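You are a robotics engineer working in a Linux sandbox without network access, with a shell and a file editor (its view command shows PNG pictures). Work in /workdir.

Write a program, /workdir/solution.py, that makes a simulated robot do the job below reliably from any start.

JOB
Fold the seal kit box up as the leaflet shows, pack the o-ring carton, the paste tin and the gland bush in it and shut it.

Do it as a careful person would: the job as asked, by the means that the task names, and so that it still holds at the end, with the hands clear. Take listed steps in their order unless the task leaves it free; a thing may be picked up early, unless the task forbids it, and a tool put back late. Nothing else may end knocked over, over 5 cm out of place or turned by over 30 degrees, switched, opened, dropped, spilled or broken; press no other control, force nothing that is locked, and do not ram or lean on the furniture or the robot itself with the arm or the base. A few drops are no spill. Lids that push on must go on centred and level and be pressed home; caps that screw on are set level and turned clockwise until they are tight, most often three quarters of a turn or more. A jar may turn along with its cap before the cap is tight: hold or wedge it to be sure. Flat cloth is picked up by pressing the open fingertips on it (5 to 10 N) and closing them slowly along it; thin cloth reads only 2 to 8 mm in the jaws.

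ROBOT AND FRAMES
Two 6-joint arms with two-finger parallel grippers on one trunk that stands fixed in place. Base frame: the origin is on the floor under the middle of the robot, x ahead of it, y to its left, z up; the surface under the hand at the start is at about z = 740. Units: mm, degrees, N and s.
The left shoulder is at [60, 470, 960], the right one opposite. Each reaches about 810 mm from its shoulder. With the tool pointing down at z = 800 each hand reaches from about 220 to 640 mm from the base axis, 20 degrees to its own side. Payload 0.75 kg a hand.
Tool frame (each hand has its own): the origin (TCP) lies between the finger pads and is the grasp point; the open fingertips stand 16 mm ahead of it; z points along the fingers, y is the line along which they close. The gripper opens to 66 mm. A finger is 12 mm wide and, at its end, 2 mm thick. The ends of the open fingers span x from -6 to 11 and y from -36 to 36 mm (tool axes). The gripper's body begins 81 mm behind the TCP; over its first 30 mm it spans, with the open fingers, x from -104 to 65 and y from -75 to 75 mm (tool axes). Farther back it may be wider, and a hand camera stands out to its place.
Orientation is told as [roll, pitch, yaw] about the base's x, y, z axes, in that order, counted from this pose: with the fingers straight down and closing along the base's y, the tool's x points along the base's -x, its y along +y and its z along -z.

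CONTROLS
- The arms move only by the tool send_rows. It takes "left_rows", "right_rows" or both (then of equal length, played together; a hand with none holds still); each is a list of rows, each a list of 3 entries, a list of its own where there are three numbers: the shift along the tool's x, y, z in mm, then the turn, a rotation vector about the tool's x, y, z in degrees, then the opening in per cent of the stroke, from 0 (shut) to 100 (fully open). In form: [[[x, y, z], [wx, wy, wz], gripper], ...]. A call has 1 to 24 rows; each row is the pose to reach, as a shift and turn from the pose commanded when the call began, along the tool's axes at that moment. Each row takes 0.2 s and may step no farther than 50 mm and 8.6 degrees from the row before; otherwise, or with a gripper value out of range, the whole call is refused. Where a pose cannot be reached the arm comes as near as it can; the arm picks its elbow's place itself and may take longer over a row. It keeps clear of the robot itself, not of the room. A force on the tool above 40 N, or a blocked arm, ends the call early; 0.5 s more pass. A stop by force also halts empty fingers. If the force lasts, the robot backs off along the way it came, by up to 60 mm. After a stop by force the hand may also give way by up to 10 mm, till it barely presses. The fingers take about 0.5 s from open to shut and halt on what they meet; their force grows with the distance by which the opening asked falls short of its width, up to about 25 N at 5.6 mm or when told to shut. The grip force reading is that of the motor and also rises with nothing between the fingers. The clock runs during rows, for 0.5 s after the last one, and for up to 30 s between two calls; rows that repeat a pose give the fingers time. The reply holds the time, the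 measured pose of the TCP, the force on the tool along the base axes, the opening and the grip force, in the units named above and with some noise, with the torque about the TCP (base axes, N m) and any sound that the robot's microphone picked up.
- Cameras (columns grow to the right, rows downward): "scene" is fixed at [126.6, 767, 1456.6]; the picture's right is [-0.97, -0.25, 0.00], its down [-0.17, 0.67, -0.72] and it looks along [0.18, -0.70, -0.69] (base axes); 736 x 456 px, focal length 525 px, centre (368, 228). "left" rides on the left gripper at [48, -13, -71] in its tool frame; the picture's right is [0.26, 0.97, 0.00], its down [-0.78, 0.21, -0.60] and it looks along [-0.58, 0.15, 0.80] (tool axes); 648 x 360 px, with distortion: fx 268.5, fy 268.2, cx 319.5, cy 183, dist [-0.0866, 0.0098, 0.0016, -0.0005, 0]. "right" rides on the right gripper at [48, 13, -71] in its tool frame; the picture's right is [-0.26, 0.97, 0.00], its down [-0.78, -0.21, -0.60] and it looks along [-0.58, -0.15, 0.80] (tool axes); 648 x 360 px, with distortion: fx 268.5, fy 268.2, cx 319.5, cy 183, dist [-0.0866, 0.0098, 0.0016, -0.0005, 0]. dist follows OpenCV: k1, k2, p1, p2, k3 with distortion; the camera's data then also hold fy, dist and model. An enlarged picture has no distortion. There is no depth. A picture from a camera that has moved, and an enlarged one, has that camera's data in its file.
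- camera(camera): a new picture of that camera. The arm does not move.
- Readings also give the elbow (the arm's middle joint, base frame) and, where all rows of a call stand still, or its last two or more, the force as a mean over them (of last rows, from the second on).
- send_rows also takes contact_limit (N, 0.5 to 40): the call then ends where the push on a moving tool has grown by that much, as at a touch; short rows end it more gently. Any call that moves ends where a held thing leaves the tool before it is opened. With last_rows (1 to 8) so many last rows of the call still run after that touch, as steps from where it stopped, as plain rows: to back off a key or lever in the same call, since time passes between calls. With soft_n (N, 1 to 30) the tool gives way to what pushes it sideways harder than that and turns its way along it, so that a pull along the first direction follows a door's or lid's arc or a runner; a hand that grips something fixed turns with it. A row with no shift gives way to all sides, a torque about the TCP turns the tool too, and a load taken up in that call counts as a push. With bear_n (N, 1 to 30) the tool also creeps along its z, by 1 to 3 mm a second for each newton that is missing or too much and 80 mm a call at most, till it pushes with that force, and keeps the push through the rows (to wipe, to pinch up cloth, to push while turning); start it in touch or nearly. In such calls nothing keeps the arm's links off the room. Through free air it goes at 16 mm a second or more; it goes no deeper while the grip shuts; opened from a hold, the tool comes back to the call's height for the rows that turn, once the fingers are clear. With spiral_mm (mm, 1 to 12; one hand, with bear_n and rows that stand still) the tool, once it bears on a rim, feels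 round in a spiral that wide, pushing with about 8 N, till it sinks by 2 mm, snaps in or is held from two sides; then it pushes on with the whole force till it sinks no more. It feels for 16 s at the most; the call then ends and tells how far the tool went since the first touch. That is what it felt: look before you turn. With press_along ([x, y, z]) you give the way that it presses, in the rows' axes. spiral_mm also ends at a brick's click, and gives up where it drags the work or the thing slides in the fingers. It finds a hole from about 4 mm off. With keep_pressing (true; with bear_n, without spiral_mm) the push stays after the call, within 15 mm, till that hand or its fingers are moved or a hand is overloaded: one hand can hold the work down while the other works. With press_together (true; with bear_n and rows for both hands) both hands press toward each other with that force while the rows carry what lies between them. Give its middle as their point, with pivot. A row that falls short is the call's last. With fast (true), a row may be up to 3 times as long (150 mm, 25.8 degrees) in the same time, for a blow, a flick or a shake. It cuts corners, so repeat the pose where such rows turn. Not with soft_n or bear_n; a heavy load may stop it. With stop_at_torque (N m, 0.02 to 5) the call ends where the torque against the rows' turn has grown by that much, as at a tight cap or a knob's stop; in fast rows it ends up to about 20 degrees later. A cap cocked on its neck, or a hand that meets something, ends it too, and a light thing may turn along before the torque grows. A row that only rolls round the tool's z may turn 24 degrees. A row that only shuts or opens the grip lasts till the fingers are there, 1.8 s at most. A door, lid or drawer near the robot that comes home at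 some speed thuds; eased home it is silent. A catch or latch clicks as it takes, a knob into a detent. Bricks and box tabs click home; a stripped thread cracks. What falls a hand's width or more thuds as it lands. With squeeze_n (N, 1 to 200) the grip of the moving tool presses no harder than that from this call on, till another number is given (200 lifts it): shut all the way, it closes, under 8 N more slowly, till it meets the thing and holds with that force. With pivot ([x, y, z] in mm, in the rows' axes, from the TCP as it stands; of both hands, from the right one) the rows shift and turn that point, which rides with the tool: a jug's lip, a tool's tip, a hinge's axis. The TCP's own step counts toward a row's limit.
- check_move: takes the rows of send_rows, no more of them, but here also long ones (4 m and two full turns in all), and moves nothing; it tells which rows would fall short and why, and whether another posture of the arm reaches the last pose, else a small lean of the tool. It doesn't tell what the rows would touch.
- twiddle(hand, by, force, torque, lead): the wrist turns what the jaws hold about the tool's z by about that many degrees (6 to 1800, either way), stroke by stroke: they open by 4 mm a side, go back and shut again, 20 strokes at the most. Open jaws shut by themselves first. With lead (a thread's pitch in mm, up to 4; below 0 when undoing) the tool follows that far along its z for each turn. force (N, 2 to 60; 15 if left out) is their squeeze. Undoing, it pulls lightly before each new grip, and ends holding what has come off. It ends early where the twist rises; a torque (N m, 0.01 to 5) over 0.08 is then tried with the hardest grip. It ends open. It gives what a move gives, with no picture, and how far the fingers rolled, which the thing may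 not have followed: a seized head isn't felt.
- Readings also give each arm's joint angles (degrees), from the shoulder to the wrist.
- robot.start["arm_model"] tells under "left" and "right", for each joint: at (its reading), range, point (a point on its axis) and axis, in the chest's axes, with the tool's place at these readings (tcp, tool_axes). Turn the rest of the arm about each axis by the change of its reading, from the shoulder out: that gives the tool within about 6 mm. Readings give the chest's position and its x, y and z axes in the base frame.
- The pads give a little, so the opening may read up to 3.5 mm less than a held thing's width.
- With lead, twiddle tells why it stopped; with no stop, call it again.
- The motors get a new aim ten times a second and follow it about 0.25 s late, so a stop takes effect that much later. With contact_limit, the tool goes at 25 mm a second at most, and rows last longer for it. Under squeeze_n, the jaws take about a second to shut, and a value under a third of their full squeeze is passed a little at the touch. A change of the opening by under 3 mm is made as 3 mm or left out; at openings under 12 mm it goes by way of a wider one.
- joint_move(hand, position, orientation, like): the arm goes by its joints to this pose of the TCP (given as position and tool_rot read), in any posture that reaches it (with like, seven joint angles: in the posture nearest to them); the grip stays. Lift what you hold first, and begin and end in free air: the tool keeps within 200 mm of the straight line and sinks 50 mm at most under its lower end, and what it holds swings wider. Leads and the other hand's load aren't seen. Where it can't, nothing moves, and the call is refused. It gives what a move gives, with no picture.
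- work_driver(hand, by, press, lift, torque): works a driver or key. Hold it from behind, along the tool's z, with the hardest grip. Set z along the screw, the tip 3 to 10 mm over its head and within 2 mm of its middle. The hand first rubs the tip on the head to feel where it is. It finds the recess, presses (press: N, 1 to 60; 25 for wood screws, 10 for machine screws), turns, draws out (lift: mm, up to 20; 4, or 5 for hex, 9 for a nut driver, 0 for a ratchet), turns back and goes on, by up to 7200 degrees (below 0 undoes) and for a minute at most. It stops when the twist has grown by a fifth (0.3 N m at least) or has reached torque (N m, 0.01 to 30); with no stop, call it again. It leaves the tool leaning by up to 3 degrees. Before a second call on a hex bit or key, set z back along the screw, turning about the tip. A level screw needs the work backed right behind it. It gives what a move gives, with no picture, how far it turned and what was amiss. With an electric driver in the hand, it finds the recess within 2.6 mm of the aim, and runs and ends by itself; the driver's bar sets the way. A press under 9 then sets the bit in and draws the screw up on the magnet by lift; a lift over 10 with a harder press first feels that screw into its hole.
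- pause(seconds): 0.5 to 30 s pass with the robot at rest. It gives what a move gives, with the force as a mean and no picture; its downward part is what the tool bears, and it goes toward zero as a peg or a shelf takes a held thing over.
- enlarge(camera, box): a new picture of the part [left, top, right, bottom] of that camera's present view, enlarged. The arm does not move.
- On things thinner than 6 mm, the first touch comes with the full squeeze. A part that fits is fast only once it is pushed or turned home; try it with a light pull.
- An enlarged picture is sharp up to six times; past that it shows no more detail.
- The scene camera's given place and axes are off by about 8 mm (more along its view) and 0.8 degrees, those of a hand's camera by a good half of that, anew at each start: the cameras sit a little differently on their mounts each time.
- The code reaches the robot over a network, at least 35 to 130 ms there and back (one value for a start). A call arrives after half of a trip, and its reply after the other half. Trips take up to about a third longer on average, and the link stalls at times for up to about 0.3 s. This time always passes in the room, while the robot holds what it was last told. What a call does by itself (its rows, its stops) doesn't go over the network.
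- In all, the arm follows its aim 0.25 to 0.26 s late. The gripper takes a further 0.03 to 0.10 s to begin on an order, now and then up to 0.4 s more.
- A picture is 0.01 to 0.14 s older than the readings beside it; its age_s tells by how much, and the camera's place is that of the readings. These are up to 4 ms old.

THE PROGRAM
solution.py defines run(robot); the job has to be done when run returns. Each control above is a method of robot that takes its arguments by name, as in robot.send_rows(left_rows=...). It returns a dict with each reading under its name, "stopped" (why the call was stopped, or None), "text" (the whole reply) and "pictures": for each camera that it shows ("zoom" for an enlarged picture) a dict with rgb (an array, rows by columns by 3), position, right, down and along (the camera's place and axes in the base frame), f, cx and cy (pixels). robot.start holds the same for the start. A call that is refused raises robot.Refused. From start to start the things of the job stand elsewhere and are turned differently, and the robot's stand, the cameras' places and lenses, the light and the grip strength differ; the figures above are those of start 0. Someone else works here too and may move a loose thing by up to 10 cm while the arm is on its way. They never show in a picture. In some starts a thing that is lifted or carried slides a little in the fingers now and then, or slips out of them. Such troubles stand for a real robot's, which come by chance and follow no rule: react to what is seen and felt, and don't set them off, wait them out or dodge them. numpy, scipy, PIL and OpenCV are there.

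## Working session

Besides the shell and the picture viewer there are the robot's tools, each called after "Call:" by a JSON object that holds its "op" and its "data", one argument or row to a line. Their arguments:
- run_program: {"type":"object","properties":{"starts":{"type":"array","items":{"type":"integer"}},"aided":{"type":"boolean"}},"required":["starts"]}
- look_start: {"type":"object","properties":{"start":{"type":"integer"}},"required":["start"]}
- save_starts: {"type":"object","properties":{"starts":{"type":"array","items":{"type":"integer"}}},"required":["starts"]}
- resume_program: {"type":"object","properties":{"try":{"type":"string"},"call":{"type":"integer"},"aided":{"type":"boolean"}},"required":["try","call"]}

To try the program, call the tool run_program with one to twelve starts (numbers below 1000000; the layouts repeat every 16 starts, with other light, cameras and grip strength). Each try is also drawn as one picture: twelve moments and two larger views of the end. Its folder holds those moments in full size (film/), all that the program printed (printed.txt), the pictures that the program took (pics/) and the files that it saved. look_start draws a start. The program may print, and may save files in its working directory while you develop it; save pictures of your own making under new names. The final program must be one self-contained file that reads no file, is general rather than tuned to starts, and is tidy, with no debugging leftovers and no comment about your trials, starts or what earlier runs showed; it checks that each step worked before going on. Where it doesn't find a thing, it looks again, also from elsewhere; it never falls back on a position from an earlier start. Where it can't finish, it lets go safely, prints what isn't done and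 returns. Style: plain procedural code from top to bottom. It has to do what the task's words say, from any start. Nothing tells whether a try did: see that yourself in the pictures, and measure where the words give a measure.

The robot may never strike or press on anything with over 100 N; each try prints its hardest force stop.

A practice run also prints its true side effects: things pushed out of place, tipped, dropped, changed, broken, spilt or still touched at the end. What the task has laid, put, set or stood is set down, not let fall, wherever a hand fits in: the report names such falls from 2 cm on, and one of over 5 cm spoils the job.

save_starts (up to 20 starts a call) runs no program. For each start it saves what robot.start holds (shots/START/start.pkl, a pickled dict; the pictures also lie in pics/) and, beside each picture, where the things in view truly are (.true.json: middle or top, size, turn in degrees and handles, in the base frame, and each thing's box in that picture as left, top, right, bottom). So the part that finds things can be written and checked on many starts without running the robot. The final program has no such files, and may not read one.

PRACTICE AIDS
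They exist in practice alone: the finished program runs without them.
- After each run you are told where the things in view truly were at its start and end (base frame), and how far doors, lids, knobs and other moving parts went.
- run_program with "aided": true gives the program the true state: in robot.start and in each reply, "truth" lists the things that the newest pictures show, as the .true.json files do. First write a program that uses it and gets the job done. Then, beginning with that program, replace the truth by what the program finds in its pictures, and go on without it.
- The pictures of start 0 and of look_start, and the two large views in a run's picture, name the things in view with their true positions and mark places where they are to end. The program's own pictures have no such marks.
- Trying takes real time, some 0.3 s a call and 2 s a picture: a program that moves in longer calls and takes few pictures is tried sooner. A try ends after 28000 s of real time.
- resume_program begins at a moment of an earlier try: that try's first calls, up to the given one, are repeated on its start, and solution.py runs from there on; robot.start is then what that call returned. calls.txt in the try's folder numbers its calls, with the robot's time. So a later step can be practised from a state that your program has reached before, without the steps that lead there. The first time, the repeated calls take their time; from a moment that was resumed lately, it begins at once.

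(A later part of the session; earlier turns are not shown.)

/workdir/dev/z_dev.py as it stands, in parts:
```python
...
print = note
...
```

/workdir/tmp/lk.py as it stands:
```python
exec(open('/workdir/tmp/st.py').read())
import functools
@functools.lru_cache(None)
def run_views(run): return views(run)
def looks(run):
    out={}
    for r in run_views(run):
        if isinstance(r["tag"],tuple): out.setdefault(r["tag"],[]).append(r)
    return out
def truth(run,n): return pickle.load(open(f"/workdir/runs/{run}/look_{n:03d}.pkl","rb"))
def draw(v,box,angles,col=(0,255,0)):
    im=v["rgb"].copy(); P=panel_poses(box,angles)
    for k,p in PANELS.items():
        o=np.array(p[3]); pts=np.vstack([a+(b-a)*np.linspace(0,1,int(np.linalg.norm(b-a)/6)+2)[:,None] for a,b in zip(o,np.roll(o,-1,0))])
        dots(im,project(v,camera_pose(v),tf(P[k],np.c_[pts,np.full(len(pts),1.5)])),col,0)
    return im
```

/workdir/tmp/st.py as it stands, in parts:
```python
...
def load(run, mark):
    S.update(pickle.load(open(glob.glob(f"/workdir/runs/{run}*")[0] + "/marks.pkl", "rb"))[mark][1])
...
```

```bash
cd /workdir; for d in runs/060*12*; do grep -v -E "^pressed|^errors" $d/notes.txt | cut -c1-230 | head -190; done
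```

```text
  0.1 -3.1 -3.8 -0.5] [1.9 1.1 1.1 0.5 1.8 0.8 1.8 1.8 0.9 1.3 1.4 0.8 0.9 1.1 1.  1.1 1.4 1.8 1.3]
  0.1  0.2 -0.1 -0. ] [1.3 1.  1.3 0.4 1.7 0.7 2.  1.9 0.9 1.1 1.3 0.8 1.  1.1 1.  1.2 1.5 2.  1.3]
  0.1  0.4  0.1  0. ] [0.7 0.9 2.4 1.3 1.3 0.9 2.  1.7 2.3 1.6 1.8 2.3 2.4 2.5 5.  1.4 2.9 2.9 2.6]
MARK find_blank call 44 t None
things [638.2   0.4] 2.6399999999999997 0.57387155 [ 511.3 -418.3] 0.49769455 [(array([ 494.6, -114.6]), 92, np.float32(0.79)), (array([ 343.8, -240.8]), 0, np.float32(0.77)), (array([ 262. , -166.4]), 0, np.float32(0.58))]
MARK find_things call 57 t None
far left (1, 0) stroke: width 39.6 far=6.4 box [314.0, 55.0, 741.0] -3.0 t0
look 1 far call 73 box [315.1  55.6 740. ] -3.7 tilt -0.0 far=6
far left (1, 0) stroke: width 45.4 far=54.1 box [313.0, 56.0, 741.0] -2.0 t0
look 2 far call 89 box [315.6  55.9 740. ] -2.6 tilt -0.0 far=24
far pinch: width 2.0 depth 14 far=79.4 box [313.0, 57.0, 742.0] -2.0 t0
look 3 far call 123 box [314.6  58.6 740. ] -2.7 tilt -0.0 far=88 farF=-13 farB=-13
MARK first call 123 t 270.4
drag to [395. 200.] 3 by far left
far pinch: width 1.8 depth 14 farB=-13.3 farF=-12.9 far=87.6 box [312.0, 58.0, 741.0] -2.0 t0
look 4 far call 138 box [396. 200. 740.] 3.0 tilt -0.0 far=88 farF=-13 farB=-13
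near left (1, 0) stroke: width 38.2 near=12.3 farB=-13.3 far=87.6 box [392.0, 201.0, 741.0] 4.0 t0
look 5 near call 154 box [398.6 199.8 740. ] 3.2 tilt -0.0 near=12 far=88 farF=-13 farB=-13
near left (1, 0) stroke: width 45.5 near=61.4 farB=-13.3 far=87.6 box [396.0, 199.0, 741.0] 4.0 t0
look 6 near call 170 box [401.  198.4 740. ] 3.6 tilt -0.0 near=27 far=88 farF=-13 farB=-13
near pinch: width 2.0 depth 14 near=78.3 farB=-13.3 far=87.4 box [398.0, 197.0, 744.0] 4.0 t1
look 7 near call 205 box [402.7 197.2 740. ] 3.1 tilt -0.0 near=88 far=87 nearF=-14 farF=-13 nearB=-14 farB=-13
MARK sides call 205 t 461.6
MARK fold_sides call 205 t 461.6
drag to [370. 210.] 5 by far left
far pinch: width 1.8 depth 14 nearB=-14.4 nearF=-14.1 near=88.3 farB=-13.3 farF=-12.9 far=87.1 box [399.0, 198.0, 741.0] 4.0 t0
look 8 far call 220 box [370.7 211.5 740. ] 4.9 tilt -0.0 near=88 far=87 nearF=-14 farF=-13 nearB=-14 farB=-13
far back ear left pinched 1.8 nearF=-14.1 near=88.1 farB=-12.8 farF=-12.9 far=87.5 box [367.0, 212.0, 741.0] 5.0 t0
held 1.8 nearB=-14.4 nearF=-14.1 near=88.1 farB=148.2 farF=-12.8 far=86.4 box [367.0, 212.0, 742.0] 5.0 t0
look 9 far back ear call 243 box [370.9 211.5 740. ] 4.8 tilt -0.0 near=88 far=87 nearF=-14 farF=-13 nearB=-14 farB=89
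near back ear left pinched 1.8 nearB=-14.4 nearF=-14.0 near=88.0 farF=-12.8 far=86.9 box [367.0, 212.0, 741.0] 5.0 t0
held 1.8 nearB=148.2 nearF=-14.0 near=88.6 farB=88.6 farF=-12.8 far=86.9 box [367.0, 212.0, 741.0] 5.0 t0
look 10 near back ear call 266 box [371.3 212.1 740. ] 4.8 tilt -0.0 near=88 far=87 nearF=-14 farF=-13 nearB=89 farB=89
far front ear left pinched 1.8 nearB=88.6 nearF=-14.0 near=88.2 farB=88.6 farF=-12.1 far=87.4 box [367.0, 213.0, 742.0] 5.0 t0
held 1.8 back=-1.0 front=-1.1 inner=0.8 nearB=88.6 nearF=-14.0 near=88.2 farB=88.6 farF=148.1 far=86.1 top=0.6 box [368.0, 212.0, 743.0] 5.0 t0
look 11 far front ear call 287 box [372. 212. 740.] 4.5 tilt -0.0 near=88 far=86 nearF=-14 farF=89 nearB=89 farB=89
near front ear left pinched 1.8 nearB=88.6 nearF=-13.7 near=88.3 farB=88.6 farF=88.6 far=86.5 box [368.0, 213.0, 742.0] 5.0 t0
held 1.8 front=-1.2 inner=0.8 nearB=88.6 nearF=147.3 near=88.0 farB=88.5 farF=88.6 far=86.5 box [368.0, 213.0, 742.0] 5.0 t0
look 12 near front ear call 308 box [371.9 212.  740. ] 4.5 tilt -0.0 near=88 far=86 nearF=88 farF=88 nearB=89 farB=88
MARK fold_ears call 308 t 814.4
inner left (-1, 0) stroke: width 42.6 inner=36.9 nearB=88.5 nearF=88.0 near=88.4 farB=88.5 farF=94.9 far=92.0 top=10.8 box [370.0, 211.0, 742.0] 4.0 t0
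look 13 inner call 321 box [374.5 210.6 740. ] 3.3 tilt -0.0 near=88 far=89 nearF=88 farF=89 nearB=88 farB=88 inner=13
inner left (-1, 0) stroke: width 38.7 inner=52.6 nearB=88.5 nearF=87.9 near=88.4 farB=88.5 farF=95.7 far=92.0 top=10.8 box [372.0, 212.0, 742.0] 2.0 t0
look 14 inner call 336 box [376.1 212.1 740. ] 1.7 tilt -0.0 near=88 far=89 nearF=88 farF=89 nearB=88 farB=88 inner=22
MARK started call 336 t 891.2
raised front=85.4 inner=35.4 nearB=88.5 nearF=89.2 near=88.4 farB=88.5 farF=89.2 far=88.6 top=6.9 box [371.0, 213.0, 741.0] 2.0 t0
look 15 front call 360 box [375.4 212.6 740. ] 1.8 tilt -0.0 near=88 far=89 nearF=88 farF=89 nearB=88 farB=88 front=49 inner=23
MARK raised call 360 t 961.8
drag to [345.  60.] 20 by far left
far pinch: width 1.8 depth 14 front=48.9 inner=23.3 nearB=88.5 nearF=88.1 near=88.4 farB=88.5 farF=88.6 far=88.3 top=1.4 box [372.0, 213.0, 741.0] 2.0 t0
look 16 far call 376 box [343.6  60.5 740. ] 19.5 tilt -0.0 near=88 far=88 nearF=88 farF=88 nearB=88 farB=88 front=48 inner=23
#382 over r at [  2.3 -83.   71.3] err [ 2.3 -5.8 -1. ] F [-8.2 -6.3  2. ] w 33.8 | front=88.6 inner=23.3 nearB=88.5 nearF=89.5 near=88.4 farB=88.5 farF=89.5 far=87.6 top=1.4 box [341.0, 61.0, 741.0] 20.0 t0
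MARK over call 382 t 1013.9
#383 f6 r at [  2.3 -77.   69.7] err [ 2.3 -3.1 -1.5] F [-4.  -6.9  5.1] w 33.7 | front=90.5 inner=32.3 nearB=88.4 nearF=90.1 near=88.4 farB=88.5 farF=90.1 far=87.6 top=7.7 box [341.0, 61.0, 741.0] 20.0 t0
#384 f9 r at [  2.2 -73.1  67.1] err [ 2.2 -3.7 -1.6] F [ -6.5 -10.    9.3] w 33.7 | front=90.6 inner=44.6 nearB=88.4 nearF=91.9 near=88.3 farB=88.5 farF=92.0 far=87.5 top=16.3 box [341.0, 61.0, 741.0] 20.0 t0
#385 f11 r at [  2.1 -68.9  61.5] err [ 2.1 -3.  -3.5] F [-3.1 -7.7  9.9] w 34.1 | front=90.6 inner=45.6 nearB=88.4 nearF=92.1 near=88.3 farB=88.5 farF=92.1 far=87.5 top=42.4 box [341.0, 61.0, 741.0] 20.0 t0
#386 f12 r at [ -0.1 -63.9  54.7] err [-0.1 -0.5 -6. ] F [-1.9 -3.7  8.2] w 34.5 | front=90.6 inner=43.9 nearB=88.4 nearF=92.0 near=88.2 farB=88.5 farF=92.3 far=87.5 top=66.9 box [341.0, 61.0, 741.0] 20.0 t0
#387 f13 r at [ -5.7 -60.2  44. ] err [ -5.7   1.7 -12. ] F [-3.3 -0.6  5.9] w 34.5 | front=87.3 inner=43.1 nearB=88.4 nearF=89.4 near=88.8 farB=88.5 farF=89.4 far=88.7 top=86.7 box [341.0, 61.0, 741.0] 20.0 t0
stopped: stopped in row 3 (right hand): the held thing left the tool; the commanded pose is now the measured one
#389 down r at [ -3.9 -71.7  31.8] err [-3.9 -1.5 -3.1] F [-6.6 -3.6  0.4] w 26.3 | front=88.0 inner=52.1 nearB=88.4 nearF=89.5 near=89.1 farB=88.5 farF=89.5 far=89.1 top=90.1 box [341.0, 61.0, 741.0] 20.0 t0
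#390 down r at [ -0.3 -69.4  34. ] err [-0.3 -1.5  5.1] F [-12.4  -8.9   2.8] w 26.3 | front=90.5 inner=48.8 nearB=88.4 nearF=91.9 near=89.3 farB=88.5 farF=92.0 far=89.3 top=90.0 box [341.0, 62.0, 741.0] 21.0 t0
stopped: stopped in row 3 (right hand): the held thing left the tool; the commanded pose is now the measured one
#392 down r at [  3.5 -69.1  29.5] err [ 3.5 -1.2  7.5] F [-7.8 -8.5  8.4] w 24.6 | front=90.5 inner=51.9 nearB=88.4 nearF=91.6 near=90.2 farB=88.5 farF=91.7 far=90.2 top=96.7 box [341.0, 63.0, 741.0] 21.0 t0
stopped: stopped in row 3 (right hand): the held thing left the tool; the commanded pose is now the measured one
#394 down r at [  5.2 -70.   22.8] err [ 5.2 -1.   7.8] F [-2.4 -3.6  7. ] w 22.8 | front=90.4 inner=59.2 nearB=88.4 nearF=90.1 near=90.2 farB=88.5 farF=90.2 far=90.2 top=97.7 box [341.0, 63.0, 741.0] 21.0 t0
#395 up3 r at [  5.3 -70.7  22.9] err [ 5.3 -1.7  4.9] F [ 5.   1.5 -3.3] w 20.9 | front=89.3 inner=62.6 nearB=88.4 nearF=89.6 near=90.2 farB=88.5 farF=89.6 far=90.2 top=96.4 box [341.0, 63.0, 741.0] 21.0 t0
#396 up7 r at [  5.3 -70.9  23. ] err [ 5.3 -1.9  1. ] F [ 5.8  2.  -6.7] w 20.5 | front=89.0 inner=63.2 nearB=88.4 nearF=89.6 near=90.2 farB=88.5 farF=89.6 far=90.2 top=96.3 box [341.0, 63.0, 742.0] 21.0 t0
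#397 up11 r at [  5.2 -71.1  23.2] err [ 5.2 -2.1 -2.8] F [ 8.2  4.3 -8.8] w 20.4 | front=88.8 inner=64.7 nearB=88.4 nearF=89.6 near=90.2 farB=88.5 farF=89.6 far=90.2 top=95.4 box [341.0, 63.0, 742.0] 21.0 t0
#398 up15 r at [  5.1 -72.8  24.8] err [ 5.1 -3.8 -5.2] F [ 13.2   6.2 -11.1] w 17.3 | front=88.7 inner=81.2 nearB=88.4 nearF=89.5 near=90.1 farB=88.5 farF=89.5 far=90.1 top=84.1 box [341.0, 63.0, 742.0] 21.0 t0
#399 up19 r at [  5.  -76.3  28.1] err [ 5.  -7.3 -5.9] F [ 12.5   5.4 -13.6] w 8.3 | back=1.0 front=90.0 inner=110.4 nearB=88.4 nearF=89.6 near=89.9 farB=88.5 farF=89.6 far=89.9 top=69.7 box [341.0, 63.0, 743.0] 21.0 t1
#400 seat2 r at [  4.8 -76.7  25.2] err [ 4.8 -7.7 -1.2] F [7.1 3.3 9.5] w 8.3 | front=90.3 inner=109.9 nearB=88.4 nearF=89.8 near=89.9 farB=88.5 farF=89.8 far=89.9 top=70.2 box [341.0, 63.0, 741.0] 21.0 t0
#401 seat8 r at [  4.9 -76.8  25.3] err [ 4.9 -7.8  4.6] F [ 0.4 -2.3 19.7] w 8.3 | front=90.3 inner=109.8 nearB=88.4 nearF=89.8 near=89.9 farB=88.5 farF=89.8 far=89.9 top=70.3 box [341.0, 63.0, 741.0] 21.0 t0
  SOUND 402 heard: click, click
#402 seat14 r at [  5.2 -76.8  24.3] err [ 5.2 -7.8  9.3] F [-7.7 -9.2 27.9] w 8.5 | front=90.4 inner=100.9 nearB=88.4 nearF=90.0 near=89.9 farB=88.4 farF=90.0 far=89.9 top=79.5 box [341.0, 63.0, 741.0] 21.0 t0
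MARK clamp call 402 t 1038.3
#403 free r at [ -2.  -69.5  70.1] err [-2.  -0.5 -4.9] F [-1.1 -0.6 -3.3] w 26.4 | front=89.6 inner=99.7 nearB=88.4 nearF=89.6 near=89.9 farB=88.4 farF=89.6 far=89.9 top=79.3 box [341.0, 63.0, 741.0] 21.0 t0
look 17 inner call 415 box [343.7  63.3 740. ] 20.3 tilt -0.0 near=90 far=90 nearF=90 farF=90 nearB=88 farB=88 front=90 top=79 inner=100
MARK rolled call 415 t 1064.9
#420 ridge0 r at [  1.  -77.1  58.2] err [ 1.  -0.1  0.9] F [-6.7 -4.1  2.9] w 0.0 | front=89.6 inner=99.7 nearB=88.4 nearF=89.6 near=89.9 farB=88.4 farF=89.6 far=89.9 top=79.3 box [341.0, 63.0, 741.0] 21.0 t0
#421 ridge5 r at [  0.9 -77.2  58.2] err [ 0.9 -0.2  0.9] F [0.8 0.2 8.6] w 0.0 | front=89.6 inner=99.7 nearB=88.4 nearF=89.6 near=89.9 farB=88.4 farF=89.6 far=89.9 top=79.3 box [341.0, 63.0, 741.0] 21.0 t0
#422 ridge10 r at [  0.9 -76.9  57.3] err [ 0.9  0.1 -0. ] F [ 6.3  5.6 14.3] w 0.0 | front=89.5 inner=92.7 nearB=88.4 nearF=89.6 near=89.9 farB=88.4 farF=89.6 far=89.9 top=86.5 box [341.0, 63.0, 742.0] 21.0 t0
#423 ridge15 r at [  0.9 -76.9  57.2] err [ 0.9  0.1 -0.1] F [-3.3 -2.1 16. ] w 0.0 | front=89.4 inner=90.7 nearB=88.4 nearF=89.6 near=89.9 farB=88.4 farF=89.6 far=89.9 top=88.5 box [341.0, 63.0, 742.0] 21.0 t0
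#424 ridge20 r at [  0.9 -76.9  57. ] err [ 0.9  0.1 -0.3] F [-0.7  0.6 21.5] w 0.0 | front=89.4 inner=88.8 nearB=88.4 nearF=89.6 near=89.9 farB=88.4 farF=89.6 far=89.9 top=90.4 box [341.0, 63.0, 742.0] 21.0 t0
#425 ridge24 r at [  0.9 -77.   56.9] err [ 0.9  0.  -0.4] F [ 3.7  3.6 28.3] w 0.0 | front=89.5 inner=88.2 nearB=88.4 nearF=89.6 near=89.9 farB=88.4 farF=89.6 far=89.9 top=91.0 box [341.0, 63.0, 742.0] 21.0 t0
#426 ridge28 r at [  1.  -77.1  56.9] err [ 1.  -0.1 -0.4] F [-3.9 -3.4 30.7] w 0.0 | front=89.4 inner=88.1 nearB=88.4 nearF=89.6 near=89.9 farB=88.4 farF=89.6 far=89.9 top=91.1 box [341.0, 63.0, 742.0] 21.0 t0
#427 held r at [  1.  -77.1  56.9] err [ 1.  -0.1 -0.4] F [-1.3 -2.1 30.9] w 0.0 | front=89.5 inner=87.8 nearB=88.4 nearF=89.6 near=89.9 farB=88.4 farF=89.6 far=89.9 top=91.4 box [341.0, 63.0, 742.0] 21.0 t0
look 18 inner call 436 box [343.8  63.  740. ] 20.2 tilt -0.0 near=90 far=90 nearF=90 farF=90 nearB=88 farB=88 front=89 top=91 inner=88
MARK fold_front call 436 t 1117.4
drag to [390.  70.] 3 by far left
far pinch: width 1.8 depth 14 front=89.5 inner=87.8 nearB=88.4 nearF=89.6 near=89.9 farB=88.4 farF=89.6 far=89.8 top=91.4 box [341.0, 63.0, 742.0] 21.0 t0
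look 19 far call 450 box [389.8  70.7 740. ] 3.1 tilt -0.0 near=90 far=90 nearF=90 farF=90 nearB=88 farB=88 front=90 top=91 inner=88
rock: width 8.5 front=89.7 inner=88.7 nearB=88.4 nearF=89.6 near=89.9 farB=88.4 farF=89.6 far=89.8 top=91.8 box [387.0, 71.0, 742.0] 4.0 t0
turned 9.0 back=90.7 front=90.5 inner=88.7 nearB=94.0 nearF=90.0 near=89.9 farB=94.0 farF=90.0 far=89.8 top=91.9 box [381.0, 170.0, 823.0] 4.0 t91
held 9.0 back=91.1 front=90.5 inner=88.7 nearB=104.2 nearF=90.0 near=89.9 farB=104.2 farF=90.0 far=89.8 top=91.9 box [381.0, 170.0, 823.0] 4.0 t91
eased 8.5 back=54.5 front=90.0 inner=89.7 nearB=87.6 nearF=89.6 near=89.9 farB=87.7 farF=89.6 far=89.8 top=90.9 box [384.0, 112.0, 808.0] 4.0 t54
look 20 back call 466 box [388.8  94.6 792.8] 3.3 tilt 40.0 near=90 far=90 nearF=90 farF=90 nearB=88 farB=88 front=89 top=90 inner=90 back=40
MARK rocked call 466 t 1206.5
far wing left (1, 0) stroke: width 29.2 back=40.2 nearB=87.6 near=89.9 farB=87.6 farF=89.6 farW=4.0 far=89.8 top=89.6 box [387.0, 96.0, 794.0] 3.0 t40
look 21 far wing call 479 box [391.4  91.5 788.2] 2.9 tilt 36.0 near=90 far=90 nearF=90 farF=90 nearB=88 farB=88 front=89 top=90 inner=90 back=38 lid=-2
far wing left (1, 0) stroke: width 39.3 back=37.0 nearB=87.5 near=89.9 farB=87.5 farF=89.6 farW=49.3 far=89.8 top=89.6 box [389.0, 94.0, 791.0] 4.0 t37
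look 22 far wing call 492 box [391.7  92.6 789.4] 3.4 tilt 37.0 near=90 far=90 nearF=90 farF=90 nearB=88 farB=88 front=89 top=90 inner=90 back=37
far wing left (1, 0) stroke: width 35.4 back=37.0 nearB=87.5 near=89.9 farB=87.5 farF=89.6 farW=70.5 far=89.8 top=89.6 box [390.0, 95.0, 791.0] 4.0 t37
look 23 far wing call 505 box [393.6  92.  787.1] 3.6 tilt 35.0 near=90 far=90 nearF=90 farF=90 nearB=87 farB=88 front=89 top=90 inner=90 back=37 lid=-2 farW=34
far wing pinch: width 2.0 depth 14 back=36.2 nearB=87.4 near=89.9 farB=87.5 farF=89.6 farW=78.7 far=89.8 top=89.6 box [389.0, 95.0, 791.0] 4.0 t36
look 24 far wing call 540 box [389.7  94.8 785.9] 3.2 tilt 34.0 near=90 far=90 nearF=90 farF=90 nearB=87 farB=87 front=89 top=90 inner=90 back=36 lid=-2 farW=92
MARK far wing call 540 t 1389.7
near wing left (1, 0) stroke: width 39.3 back=35.4 nearB=87.4 nearF=89.6 nearW=48.3 near=89.9 farB=87.4 farW=91.7 far=89.8 box [385.0, 97.0, 789.0] 4.0 t35
look 25 near wing call 555 box [388.3  95.7 787.1] 3.4 tilt 35.0 near=90 far=90 nearF=90 farF=90 nearB=87 farB=87 front=89 top=90 inner=90 back=35 nearW=20 farW=92
drag to [404.2  81.8] 3 by far wing left
far wing pinch: width 1.8 depth 14 back=35.4 nearB=87.4 nearW=19.7 near=89.9 farB=87.4 farF=89.6 farW=91.5 far=89.8 top=89.6 box [386.0, 97.0, 789.0] 4.0 t35
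look 26 far wing call 571 box [402.6  95.4 785.9] 3.0 tilt 34.0 near=90 far=90 nearF=90 farF=90 nearB=87 farB=87 front=89 top=90 inner=90 back=35 nearW=20 farW=91
near wing pinch: width 2.0 depth 10 back=35.5 nearB=87.4 nearF=89.6 nearW=77.8 near=89.9 farB=87.4 farW=91.2 far=89.8 box [404.0, 96.0, 792.0] 3.0 t36
look 27 near wing call 603 box [405.9  96.3 785.9] 2.8 tilt 34.0 near=90 far=90 nearF=90 farF=90 nearB=87 farB=87 front=89 top=90 inner=90 back=35 lid=-2 nearW=86 farW=91
MARK near wing call 603 t 1535.5
flap left (1, 0) stroke: width 39.6 back=35.2 nearB=87.3 nearW=86.1 near=89.9 flap=47.4 farB=87.4 farW=91.1 far=89.8 box [403.0, 99.0, 789.0] 3.0 t35
look 28 flap call 618 box [405.8  97.9 787.1] 2.8 tilt 35.0 near=90 far=90 nearF=90 farF=90 nearB=87 farB=87 front=89 top=90 inner=90 back=35 flap=19 nearW=86 farW=91
flap pinch: width 1.8 depth 9 back=35.7 nearB=87.3 nearW=86.0 near=89.9 flap=79.2 farB=87.3 farW=91.1 far=89.8 box [404.0, 100.0, 789.0] 3.0 t35
look 29 flap call 650 box [403.   98.5 788.2] 2.7 tilt 36.0 near=90 far=90 nearF=90 farF=90 nearB=87 farB=87 front=89 top=90 inner=90 back=36 flap=80 nearW=86 farW=91
MARK flap call 650 t 1642.2
rock: width 8.5 back=36.5 front=90.0 inner=90.7 nearB=87.2 nearF=89.6 near=89.9 lid=-0.7 farB=87.3 farF=89.6 far=89.8 top=89.9 box [400.0, 100.0, 789.0] 3.0 t36
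turned 8.5 back=36.7 front=89.7 inner=90.7 nearB=87.2 nearF=89.6 near=89.9 lid=-0.7 farB=87.3 farF=89.6 far=89.8 top=89.9 box [401.0, 83.0, 741.0] 3.0 t0
look 30 back call 665 box [403.5  82.  740. ] 2.6 tilt -0.0 near=90 far=90 nearF=90 farF=90 nearB=87 farB=87 front=89 top=89 inner=90 back=37 flap=80 nearW=86 farW=91
MARK fold_back call 665 t 1681.3
item o-ring carton 0 [ 495.  -114.6] 0.72612965
drag to [350.  55.] 8 by far left
far pinch: width 1.8 depth 14 back=36.7 front=89.4 inner=90.4 nearB=87.2 nearF=89.6 near=89.9 farB=87.3 farF=89.6 farW=91.1 far=89.8 top=88.8 box [400.0, 83.0, 741.0] 3.0 t0
look 31 far call 683 box [354.   57.9 740. ] 7.5 tilt -0.0 near=90 far=90 nearF=90 farF=90 nearB=87 farB=87 front=89 top=89 inner=90 back=37 flap=80 nearW=86 farW=91
over o-ring carton [-0.6  1.4] 0.6435932
grasp o-ring carton 49.0
carried True 49.1
look 32 floor call 704 box [354.   57.9 740. ] 7.5 tilt -0.0 near=90 far=90 nearF=90 farF=90 nearB=87 farB=87 front=89 top=89 inner=90 back=37 flap=80 nearW=86 farW=91
item o-ring carton 0 [377.5  83.4] 0.7415917
MARK o-ring carton call 706 t None
item paste tin 0 [ 343.  -240.8] 0.7379391
over paste tin [-31.2 -31.2] 0.0
item paste tin 0 [ 306.8 -277. ] 0.0
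item paste tin 1 [ 325.8 -155.8] 0.7794095
over paste tin [ 0.  -0.8] 0.75
grasp paste tin 45.0
carried True 45.0
look 33 floor call 737 box [354.   57.9 740. ] 7.5 tilt -0.0 near=90 far=90 nearF=90 farF=90 nearB=87 farB=87 front=89 top=89 inner=90 back=37 flap=80 nearW=86 farW=91
item paste tin 0 [300.8  73.4] 0.4934663
item paste tin 1 [301.2  71.2] 0.5170265
MARK paste tin call 742 t None
item gland bush 0 [ 262.  -166.8] 0.62935734
over gland bush [0. 0.] 0.6459214
grasp gland bush 40.6
carried True 40.6
look 34 floor call 765 box [354.   57.9 740. ] 7.5 tilt -0.0 near=90 far=90 nearF=90 farF=90 nearB=87 farB=87 front=89 top=89 inner=90 back=37 flap=80 nearW=86 farW=91
item gland bush 0 [345.4  27.5] 0.40820473
item gland bush 1 [346.  27.] 0.43053117
item gland bush 2 [345.4  27.4] 0.41346115
item gland bush 3 [345.   27.4] 0.3764244
MARK gland bush call 775 t None
MARK pack_all call 775 t None
#779 hold r at [ -1.6 -75.7  61.1] err [-1.6  1.9  1.9] F [-1.8 -2.1 16.9] w 0.0 | back=36.7 front=89.4 inner=90.4 nearB=87.2 nearF=89.6 near=89.9 flap=80.4 farB=87.3 farF=89.6 far=89.9 top=88.8 box [351.0, 58.0, 741.0] 8.0 t0
#783 lid0 l at [  3.  232.1  94.2] err [ 3.  -0.2  1.8] F [ 0.   1.1 -4.2] w 0.0 | front=89.5 inner=90.4 nearF=89.6 nearW=86.0 near=89.9 lid=-0.8 flap=80.4 farF=89.6 farW=91.1 far=89.9 top=88.8 box [351.0, 58.0, 741.0] 8.0 t0
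#784 lid1 l at [  2.2 176.4 149.1] err [ 2.2 -0.8  0.4] F [ 0.   1.1 -4.5] w 0.0 | front=89.5 inner=90.4 nearF=89.6 nearW=86.0 near=89.9 lid=1.4 flap=80.4 farF=89.6 farW=91.1 far=89.9 top=88.8 box [351.0, 58.0, 741.0] 8.0 t0
#785 lid2 l at [  3.3  82.4 176.6] err [ 3.3  0.5 -0.4] F [-3.8  5.6 -0.5] w 0.0 | front=89.5 inner=90.4 nearF=89.6 nearW=86.0 near=89.9 lid=5.4 flap=80.4 farF=89.6 farW=91.1 far=89.9 top=88.8 box [351.0, 58.0, 741.0] 8.0 t0
#786 lid3 l at [  3.4  26.4 159.6] err [ 3.4  3.2 -2.9] F [-3.8  7.  -0.1] w 0.0 | front=89.6 inner=90.4 nearF=89.6 nearW=86.0 near=89.9 lid=28.6 flap=80.4 farF=89.6 farW=91.1 far=89.9 top=88.8 box [351.0, 58.0, 742.0] 8.0 t0
#787 lid4 l at [  3.4 -16.7 122.7] err [ 3.4  2.4 -3. ] F [-3.3  7.1  1.2] w 0.0 | front=89.6 inner=90.4 nearF=89.6 nearW=87.8 near=89.9 lid=54.8 flap=80.4 farF=89.6 farW=91.1 far=89.9 top=88.8 box [351.0, 58.0, 742.0] 8.0 t0
MARK half call 787 t 1949.4
#789 before r at [  0.7 -70.2 130.1] err [ 0.7  1.1 -0.7] F [-5.5 -5.4  0.4] w 0.0 | front=89.4 inner=90.4 nearF=89.6 nearW=87.8 near=89.9 lid=55.0 flap=80.4 farF=89.6 farW=91.1 far=89.9 top=88.8 box [351.0, 58.0, 741.0] 8.0 t0
#790 tucked r at [  0.8 -59.7 119.4] err [0.8 0.2 0.3] F [-5.5 -7.2  2.9] w 0.0 | front=89.4 inner=90.4 nearF=89.6 nearW=87.8 near=89.9 lid=55.3 flap=98.4 farF=89.6 farW=91.1 far=89.9 top=88.8 box [351.0, 58.0, 741.0] 8.0 t0
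#791 down l at [  3.3 -28.3 106.3] err [ 3.3  2.1 -0.8] F [-3.2  6.   3.4] w 0.0 | front=89.4 inner=90.4 nearF=89.6 nearW=87.9 near=89.9 lid=64.8 flap=100.8 farF=89.6 farW=91.1 far=89.9 top=88.8 box [351.0, 58.0, 741.0] 8.0 t0
#791 down r at [  1.9 -69.2  92.7] err [ 1.9  0.2 -0.8] F [1.4 0.2 3. ] w 0.0 | front=89.4 inner=90.4 nearF=89.6 nearW=87.9 near=89.9 lid=64.8 flap=100.8 farF=89.6 farW=91.1 far=89.9 top=88.8 box [351.0, 58.0, 741.0] 8.0 t0
#792 down l at [  3.3 -34.2  91.6] err [ 3.3  2.  -1.4] F [-3.8  6.6  3.8] w 0.0 | front=89.4 inner=90.4 nearF=89.6 nearW=87.9 near=89.9 lid=72.5 flap=99.9 farF=89.6 farW=91.1 far=89.9 top=88.8 box [351.0, 58.0, 741.0] 8.0 t0
#792 down r at [  1.2 -73.6  74.5] err [ 1.2 -0.3 -0.3] F [0.2 1.1 3. ] w 0.0 | front=89.4 inner=90.4 nearF=89.6 nearW=87.9 near=89.9 lid=72.5 flap=99.9 farF=89.6 farW=91.1 far=89.9 top=88.8 box [351.0, 58.0, 741.0] 8.0 t0
#793 down l at [  3.4 -39.4  77.7] err [ 3.4  0.9 -0.7] F [-2.4  5.   4.1] w 0.0 | front=89.5 inner=90.4 nearF=89.6 nearW=87.9 near=89.9 lid=79.6 flap=96.8 farF=89.6 farW=91.1 far=89.9 top=88.8 box [351.0, 58.0, 741.0] 8.0 t0
#793 down r at [  2.7 -76.4  60.3] err [ 2.7 -0.4  1.5] F [-1.2 -1.9  5. ] w 0.0 | front=89.5 inner=90.4 nearF=89.6 nearW=87.9 near=89.9 lid=79.6 flap=96.8 farF=89.6 farW=91.1 far=89.9 top=88.8 box [351.0, 58.0, 741.0] 8.0 t0
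MARK guided call 793 t 1960.4
#794 free l at [  3.1 -40.   77.2] err [ 3.1  0.3 -1.2] F [-3.5  5.5  2.8] w 0.0 | front=89.4 inner=90.4 nearF=89.6 nearW=87.9 near=89.9 lid=80.0 flap=96.6 farF=89.6 farW=91.1 far=89.9 top=88.8 box [351.0, 58.0, 741.0] 8.0 t0
#795 home2 l at [  2.5 -42.1  55.5] err [ 2.5  0.9 -1.3] F [-3.7  6.7  2.6] w 0.0 | front=89.4 inner=90.4 nearF=89.6 nearW=88.0 near=89.9 lid=90.0 flap=90.3 farF=89.6 farW=91.1 far=89.9 top=88.8 box [351.0, 58.0, 741.0] 8.0 t0
#796 home5 l at [  0.8 -38.9  51.1] err [ 0.8  4.1 -5.7] F [-0.8  3.2  5.9] w 0.0 | front=89.4 inner=90.4 nearF=89.6 nearW=88.0 near=89.9 lid=93.0 flap=87.0 farF=89.6 farW=91.1 far=89.9 top=88.8 box [351.0, 58.0, 741.0] 8.0 t0
#797 home9 l at [  0.9 -38.   51. ] err [ 0.9  5.  -5.8] F [-0.5  4.2  9.6] w 0.0 | front=89.4 inner=90.4 nearF=89.6 nearW=88.0 near=89.9 lid=94.1 flap=85.8 farF=89.6 farW=91.1 far=89.9 top=88.8 box [351.0, 58.0, 741.0] 8.0 t0
#798 home14 l at [  1.  -38.3  50.9] err [ 1.   4.7 -5.9] F [ 2.2 -2.5 15.7] w 0.0 | front=89.4 inner=90.4 nearF=89.6 nearW=88.0 near=89.9 lid=93.7 flap=86.3 farF=89.6 farW=91.1 far=89.9 top=88.8 box [351.0, 58.0, 741.0] 8.0 t0
#799 home19 l at [  1.1 -38.4  50.9] err [ 1.1  4.6 -5.9] F [ 2.8 -3.  21.4] w 0.0 | front=89.4 inner=90.4 nearF=89.6 nearW=88.0 near=89.9 lid=93.5 flap=86.5 farF=89.6 farW=91.1 far=89.9 top=88.8 box [351.0, 58.0, 741.0] 8.0 t0
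#800 home24 l at [  1.2 -37.9  50.9] err [ 1.2  5.1 -5.9] F [ 1.9 -0.2 25.6] w 0.0 | front=89.4 inner=90.4 nearF=89.6 nearW=88.0 near=89.9 lid=94.1 flap=85.8 farF=89.6 farW=91.1 far=89.9 top=88.8 box [351.0, 58.0, 741.0] 8.0 t0
MARK home call 800 t 1970.1
#801 held l at [  1.  -37.2  51.2] err [ 1.   5.8 -5.6] F [ 1.3 -0.7 25.4] w 0.0 | front=89.4 inner=90.4 nearF=89.6 nearW=88.0 near=89.8 lid=94.8 flap=85.3 farF=89.6 farW=91.1 far=89.9 top=88.8 box [351.0, 58.0, 741.0] 8.0 t0
#802 off l at [  1.6 -28.8  86.4] err [ 1.6 -0.6 -2.1] F [ 4.1 -7.2 -2.5] w 0.0 | front=89.4 inner=90.4 nearF=89.6 nearW=88.0 near=89.8 lid=92.7 flap=87.0 farF=89.6 farW=91.1 far=89.9 top=88.8 box [351.0, 58.0, 741.0] 8.0 t0
look 35 lid call 811 box [354.   57.9 740. ] 7.5 tilt -0.0 near=90 far=90 nearF=90 farF=90 nearB=90 farB=90 front=89 top=89 inner=90 back=88 lid=93 flap=87 nearW=88 farW=91
MARK shut_box call 811 t 2014.5
```

View /workdir/runs/060_start12/film.png

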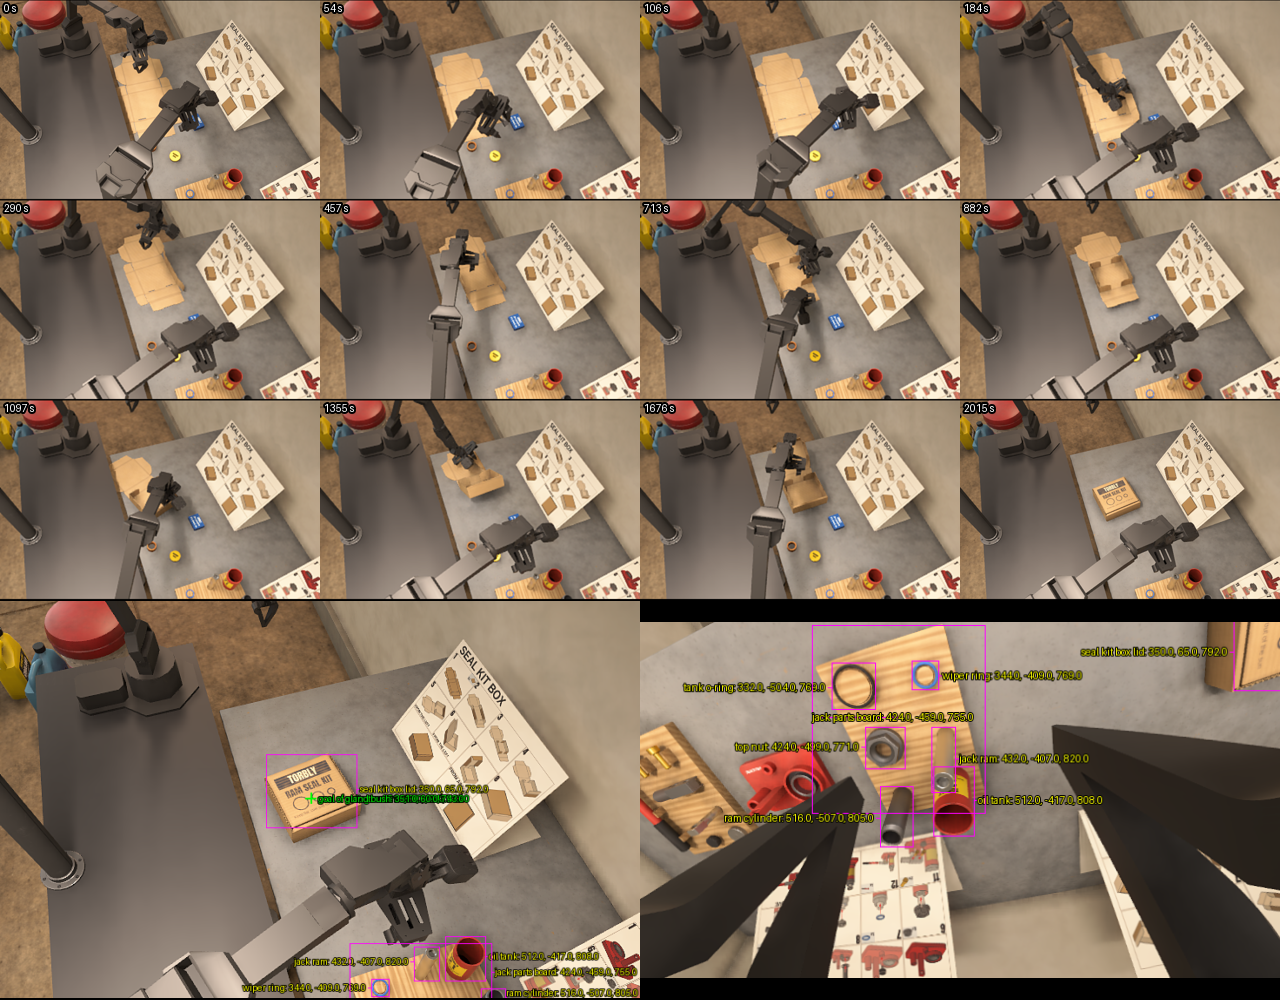

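```bash
cd /workdir; cat tmp/st.py; cat tmp/sim.py; cat tmp/p.sh; cat dev/x38.py
```

```text
import sys, pickle, glob
exec("".join(open(f).read() for f in sorted(glob.glob("/workdir/dev/[a-y]_*.py"))))
np.set_printoptions(precision=1, suppress=True, linewidth=200)
note = print
def load(run, mark):
    S.update(pickle.load(open(glob.glob(f"/workdir/runs/{run}*")[0] + "/marks.pkl", "rb"))[mark][1])
def parked():
    for h in HANDS:
        spot = np.array([300, -260 * SIDE[h], 1010]); S[h]["aim"] = ik(h, tip_at(spot, lean(homeward(h, spot), 15)))
def why(h, T, width, things):
    q = ik(h, T)
    if q is None: return "reach"
    hand = hand_shape(width); arm = arm_shape(h, q, hand)
    return f"j{joint_room(h, q):.0f} r{room(h, q, hand):.0f} " + ",".join(f"{gap(arm, s) - m:.0f}" for s, m in things)
def views(run, tag=None):
    """Saved views of a run, with the state of that moment."""
    out = []
    for f in sorted(glob.glob(f"/workdir/runs/{run}/view_*.pkl")):
        r = pickle.load(open(f, "rb"))
        if tag is None or r["tag"] == tag: out.append(r)
    return out
def revive(r, state=True):
    if state: S.update(pickle.loads(pickle.dumps(r["state"])))
    for h in HANDS: S[h].setdefault("base", np.eye(4))
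    h = r["hand"]; S[h]["width"] = r["width"]; S[h]["q"] = r["q"]
    pic = {k: v for k, v in r.items() if k not in ("png", "state", "truth")}; pic["rgb"] = cv2.imdecode(r["png"], 1)
    return as_view(h, pic)
def dots(im, px, col=(0, 0, 255), r=1):
    for p in np.clip(px, -99, 2999): cv2.circle(im, (int(round(p[0])), int(round(p[1]))), r, col, -1)
def sheet(ims, cols, path="/workdir/tmp/a.png", size=None):
    ims = [cv2.resize(i, size or (ims[0].shape[1], ims[0].shape[0]), interpolation=cv2.INTER_AREA) for i in ims]
    ims += [ims[0] * 0] * (-len(ims) % cols)
    cv2.imwrite(path, np.vstack([np.hstack(ims[i:i + cols]) for i in range(0, len(ims), cols)])[..., ::-1])
"""Planning only: runs the job on a layout with ideal arms and an ideal box."""
exec(open('/workdir/tmp/st.py').read())
import json, time
LEAF=json.load(open("/workdir/tmp/leaf.json"))
def nothing(*a,**k): pass
mark=show=snap=nothing; tr=lambda:""; _p=print; print=nothing; LOG=[]
def note(*a):
    if a[0]=="drag to": LOG.append(f"[{S['step']}>{a[1].astype(int).tolist()},{a[2]}{' FLAT' if a[4]=='floor' else ''}]")
    if a[0]=="aside": LOG.append(f"[aside {a[1]} {a[2].astype(int).tolist()}]")
def follow(targets,resume,**k):
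    for h in targets:
        S[h]["q"]=S[h]["aim"]; S[h]["width"]=max(S.get("thick",2),S[h]["grip"]*.66)
        if joint_room(h,S[h]["q"])<-4: LOG.append(f"!JOINT{h[0]}:{S['step']}")
    return True
take_readings=nothing
class R:
    def pause(s,seconds): pass
def look(h,key):
    for o in (h,OTHER[h]): park(o)
    a=S["angles"]
    if key=="inner" and a["front"]<10: a.update(inner=19,top=1)
    elif key=="front": a.update(front=55,top=9,inner=22)
    elif key=="inner": a.update({"front":90,"top":90,"inner":89,"far":90,"near":90,"far front ear":90,"near front ear":90})
    elif key in FLAPS: a[key]=22 if a[key]<16 else max(a[key],87)
    elif key=="back" and floor_tilt()>5: S["box"]=rocked(footing(),37); a["back"]=37
    elif "ear" in key: a[key]=87
def find_item(name): return True
take_picture=nothing
def seek(name,*a,**k): S["thick"]=ITEMS[name][1]; return S["items"][name],1
_lg=let_go
def let_go(*a): S["thick"]=2; _lg(*a)
for f in ("edge_stroke","overfold","fold_ear","raise_front","roll_front","press_ridge","rock","pack","shut_lid"):
    def wrap(g,f=f):
        def w(*a): S["step"]=f[:6]+(":"+"".join(x[0] for x in a[0].split()) if a and isinstance(a[0],str) else ""); return g(*a)
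        return w
    globals()[f]=wrap(globals()[f])
def setup(st):
    S.clear(); r=R(); r.start=pickle.load(open(f'/workdir/shots/{st}/start.pkl','rb')); S["robot"]=r
    S.update(robot=r,angles=dict.fromkeys(PANELS,0.0),spare=0,step="",picks={})
    for h in HANDS: S[h]=dict(offset=np.zeros(6),base=np.eye(4),q=PARKED[h],width=66,grip=100,force=NONE); rebase(h)
    th={t["name"]:t for c in ("scene","left","right") for t in json.load(open(f"/workdir/shots/{st}/pics/000_{c}.true.json"))["things"]}
    P=lambda t:pose([*t["centre"][:2],740],rz(t["yaw"]))
    S["box"]=P(th["seal kit box"]); S["items"]={k:P(th[k]) for k in ITEMS}
    S["fixtures"]=fixture_shapes(pose([*LEAF[str(st)][:2],740],rz(LEAF[str(st)][2])),pose(np.array(th["jack ram"]["centre"])*[1,1,0]+[80,-10,769])); S["left end"]=box_shape()[0][2][:,1].max()
if __name__=="__main__":
  for st in map(int,sys.argv[1:]):
    setup(st); LOG.clear(); t=time.time()
    try:
        for step in STEPS[2:]: step()
        res="ok"
    except Failed as e:
        res=f"FAIL {S['step']} {e} at {footing()[:2,3]} {yaw_of(footing()):.0f}"; pickle.dump({k:v for k,v in S.items() if k!="robot"},open(f"/workdir/tmp/fail{st}.pkl","wb"))
    _p(st,res,f"{time.time()-t:.0f}s"," ".join(LOG),flush=True)
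#!/bin/bash
# p.sh RUN [names to drop] : compact view of a run's prints
sed -E "s/ (${2:-zzz})=[-0-9.]+//g; s/ box \[([-0-9.]+), ([-0-9.]+), [-0-9.]+\]/ @\1,\2/; s/ \{.*//" /workdir/runs/$1_*/notes.txt | cut -c1-${3:-220}
def run(robot):
    begin(Dev(robot, 0, 3000)); steps(0)
```

```bash
cd /workdir; for p in 0 01 02; do (Q=1 timeout 250 python3 tmp/tk.py 060_start12 $p &  Q=1 timeout 250 python3 tmp/tk.py 060_start5 $p; wait); done; timeout 200 python3 tmp/tk.py 060_start12 01
```

```text
060_start12 (0,) mean [-0.53, -0.09, 0.17, -0.62, 0.4] sd [0.68, 0.67, 0.18, 5.01, 0.07] max [2.2, 2.2, 0.5, 26.0, 0.5]
060_start5 (0,) mean [0.4, -0.34, 0.16, 0.11, 0.46] sd [0.71, 0.56, 0.19, 5.28, 0.08] max [3.1, 2.2, 0.7, 21.3, 0.8]
060_start12 (0, 1) mean [-0.14, -0.16, 0.19, -0.19, 0.75] sd [0.38, 0.5, 0.1, 1.39, 0.15] max [1.2, 1.2, 0.4, 5.0, 1.0]
060_start5 (0, 1) mean [0.7, -0.47, 0.26, -0.06, 0.83] sd [0.69, 0.47, 0.18, 1.98, 0.25] max [2.9, 1.3, 0.8, 5.7, 2.0]
060_start12 (0, 2) mean [-0.23, 0.2, 0.19, 0.14, 0.74] sd [0.7, 0.93, 0.18, 1.77, 0.16] max [2.8, 2.1, 0.4, 5.7, 1.1]
060_start5 (0, 2) mean [1.04, -0.88, 0.19, 0.15, 0.8] sd [0.45, 0.54, 0.13, 2.47, 0.16] max [2.7, 1.9, 0.5, 9.4, 1.4]
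1 far sc 0.85 d 0.7 0.3 0.2 key 0.1~0.8 of 6 {}
2 far sc 0.84 d 0.3 0.4 0.2 key 0.4~1.4 of 24 {}
3 far sc 0.77 d -0.0 -0.8 0.1 key -1.1~0.4 of 88 {'far front ear': '-4/-13', 'far back ear': '-2/-13'}
4 far sc 0.81 d -0.1 0.2 0.2 key -0.4~0.4 of 88 {}
5 near sc 0.82 d 0.3 0.3 0.3 key -0.1~0.9 of 12 {}
6 near sc 0.81 d 0.5 -0.0 0.3 key -0.6~0.6 of 27 {}
7 near sc 0.78 d -0.1 0.3 0.2 key -0.2~0.3 of 88 {'near front ear': '-4/-14', 'near back ear': '-0/-14'}
8 far sc 0.82 d -0.2 -0.2 0.3 key -0.3~0.4 of 87 {}
9 far back ear sc 0.80 d 0.0 -0.3 0.2 key 0.3~0.5 of 89 {}
10 near back ear sc 0.80 d -0.2 -0.7 0.3 key 0.1~0.5 of 89 {}
11 far front ear sc 0.78 d -0.2 -0.6 0.4 key 0.5~0.5 of 89 {}
12 near front ear sc 0.77 d 0.1 0.2 0.2 key -1.1~0.6 of 88 {}
13 inner sc 0.78 d -0.4 0.5 0.1 key -5.0~4.1 of 13 {'inner': '8/13'}
14 inner sc 0.79 d -0.0 0.4 0.3 key -1.3~4.2 of 22 {}
15 front sc 0.77 d -0.0 0.5 0.2 key -0.4~0.9 of 49 {}
16 far sc 0.76 d -0.4 1.1 0.1 key -1.2~0.4 of 88 {}
17 inner sc 0.74 d 0.0 -1.2 0.2 key -9.7~0.1 of 100 {}
18 inner sc 0.76 d -0.3 -0.8 0.2 key 2.2~0.1 of 88 {}
19 far sc 0.75 d 0.1 -0.7 0.3 key 0.1~0.1 of 90 {}
20 back sc 0.76 d -1.2 -0.4 -0.0 key -0.0~0.3 of 40 {}
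21 far wing sc 0.76 d -0.7 -0.4 0.1 key 6.2~1.3 of 0 {}
22 far wing sc 0.75 d -0.7 0.3 0.1 key 19.8~1.8 of 0 {}
23 far wing sc 0.72 d -0.5 -0.2 0.2 key 4.2~2.9 of 34 {'lid': '1/-2', 'far wing': '38/34'}
24 far wing sc 0.75 d -0.2 -0.3 0.3 key -0.9~0.6 of 92 {}
25 near wing sc 0.77 d 0.3 -0.3 0.1 key 0.2~1.1 of 20 {}
26 far wing sc 0.75 d -0.6 -0.4 0.1 key -1.7~0.7 of 91 {}
27 near wing sc 0.77 d -0.0 0.1 0.3 key -0.6~0.4 of 86 {}
28 flap sc 0.76 d -0.7 0.3 0.1 key 3.7~2.3 of 19 {'flap': '23/19'}
29 flap sc 0.74 d -0.1 -0.6 -0.0 key -0.2~0.4 of 80 {}
30 back sc 0.77 d 0.4 -0.2 0.2 key 0.1~0.4 of 37 {}
31 far sc 0.73 d -0.0 -0.6 0.3 key -0.1~0.1 of 90 {}
32 floor sc 0.72 d -0.3 -0.2 0.3 key 0.0~0.1 of 0 {}
33 floor sc 0.72 d -0.2 -0.5 0.3 key 0.0~0.1 of 0 {}
34 floor sc 0.73 d -0.3 -0.4 0.3 key 0.0~0.1 of 0 {}
35 lid sc 0.85 d -0.2 -0.8 0.1 key -1.4~0.3 of 93 {'flap': '80/87', 'far back ear': '85/90', 'near back ear': '85/90'}
060_start12 (0, 1) mean [-0.14, -0.16, 0.19, -0.19, 0.79] sd [0.38, 0.5, 0.1, 1.39, 0.14] max [1.2, 1.2, 0.4, 5.0, 1.1]
```

```bash
cd /workdir; for d in runs/05* runs/060*; do echo $d $(ls $d/view_* 2>/dev/null | wc -l); done; cp -r dev tmp/dev_backup_2; python3 - <<'E'
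import pickle,glob
for d in sorted(glob.glob('/workdir/runs/05[5-9]*')):
    f=sorted(glob.glob(d+'/view_*'))
    if f:
        r=pickle.load(open(f[-1],'rb')); print(d,len(f),r.get('tag'),list(r['state']), list(r['state']['left']))
E
```

```text
runs/050_start12 0
runs/051_start12 0
runs/052_start12 0
runs/053_start12 0
runs/054_start12 0
runs/055_start12 0
runs/056_start12 0
runs/057_start12 0
runs/058_start12 0
runs/059_start12 68
runs/059_start2 22
runs/059_start6 22
runs/059_start7 39
runs/060_start12 145
runs/060_start5 128
/workdir/runs/059_start12 68 cal ['box', 'angles', 'items', 'left', 'right'] ['offset', 'mount', 'seat', 'q', 'width', 'force', 'told', 'aim', 'drag', 'past', 'push', 'trim', 'unsure', 'grip']
/workdir/runs/059_start2 22 survey ['box', 'angles', 'items', 'left', 'right'] ['offset', 'mount', 'seat', 'q', 'width', 'force', 'told', 'aim', 'drag', 'past', 'push', 'trim', 'unsure', 'grip']
/workdir/runs/059_start6 22 survey ['box', 'angles', 'items', 'left', 'right'] ['offset', 'mount', 'seat', 'q', 'width', 'force', 'told', 'aim', 'drag', 'past', 'push', 'trim', 'unsure', 'grip']
/workdir/runs/059_start7 39 survey ['box', 'angles', 'items', 'left', 'right'] ['offset', 'mount', 'seat', 'q', 'width', 'force', 'told', 'aim', 'drag', 'past', 'push', 'trim', 'unsure', 'grip']
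```

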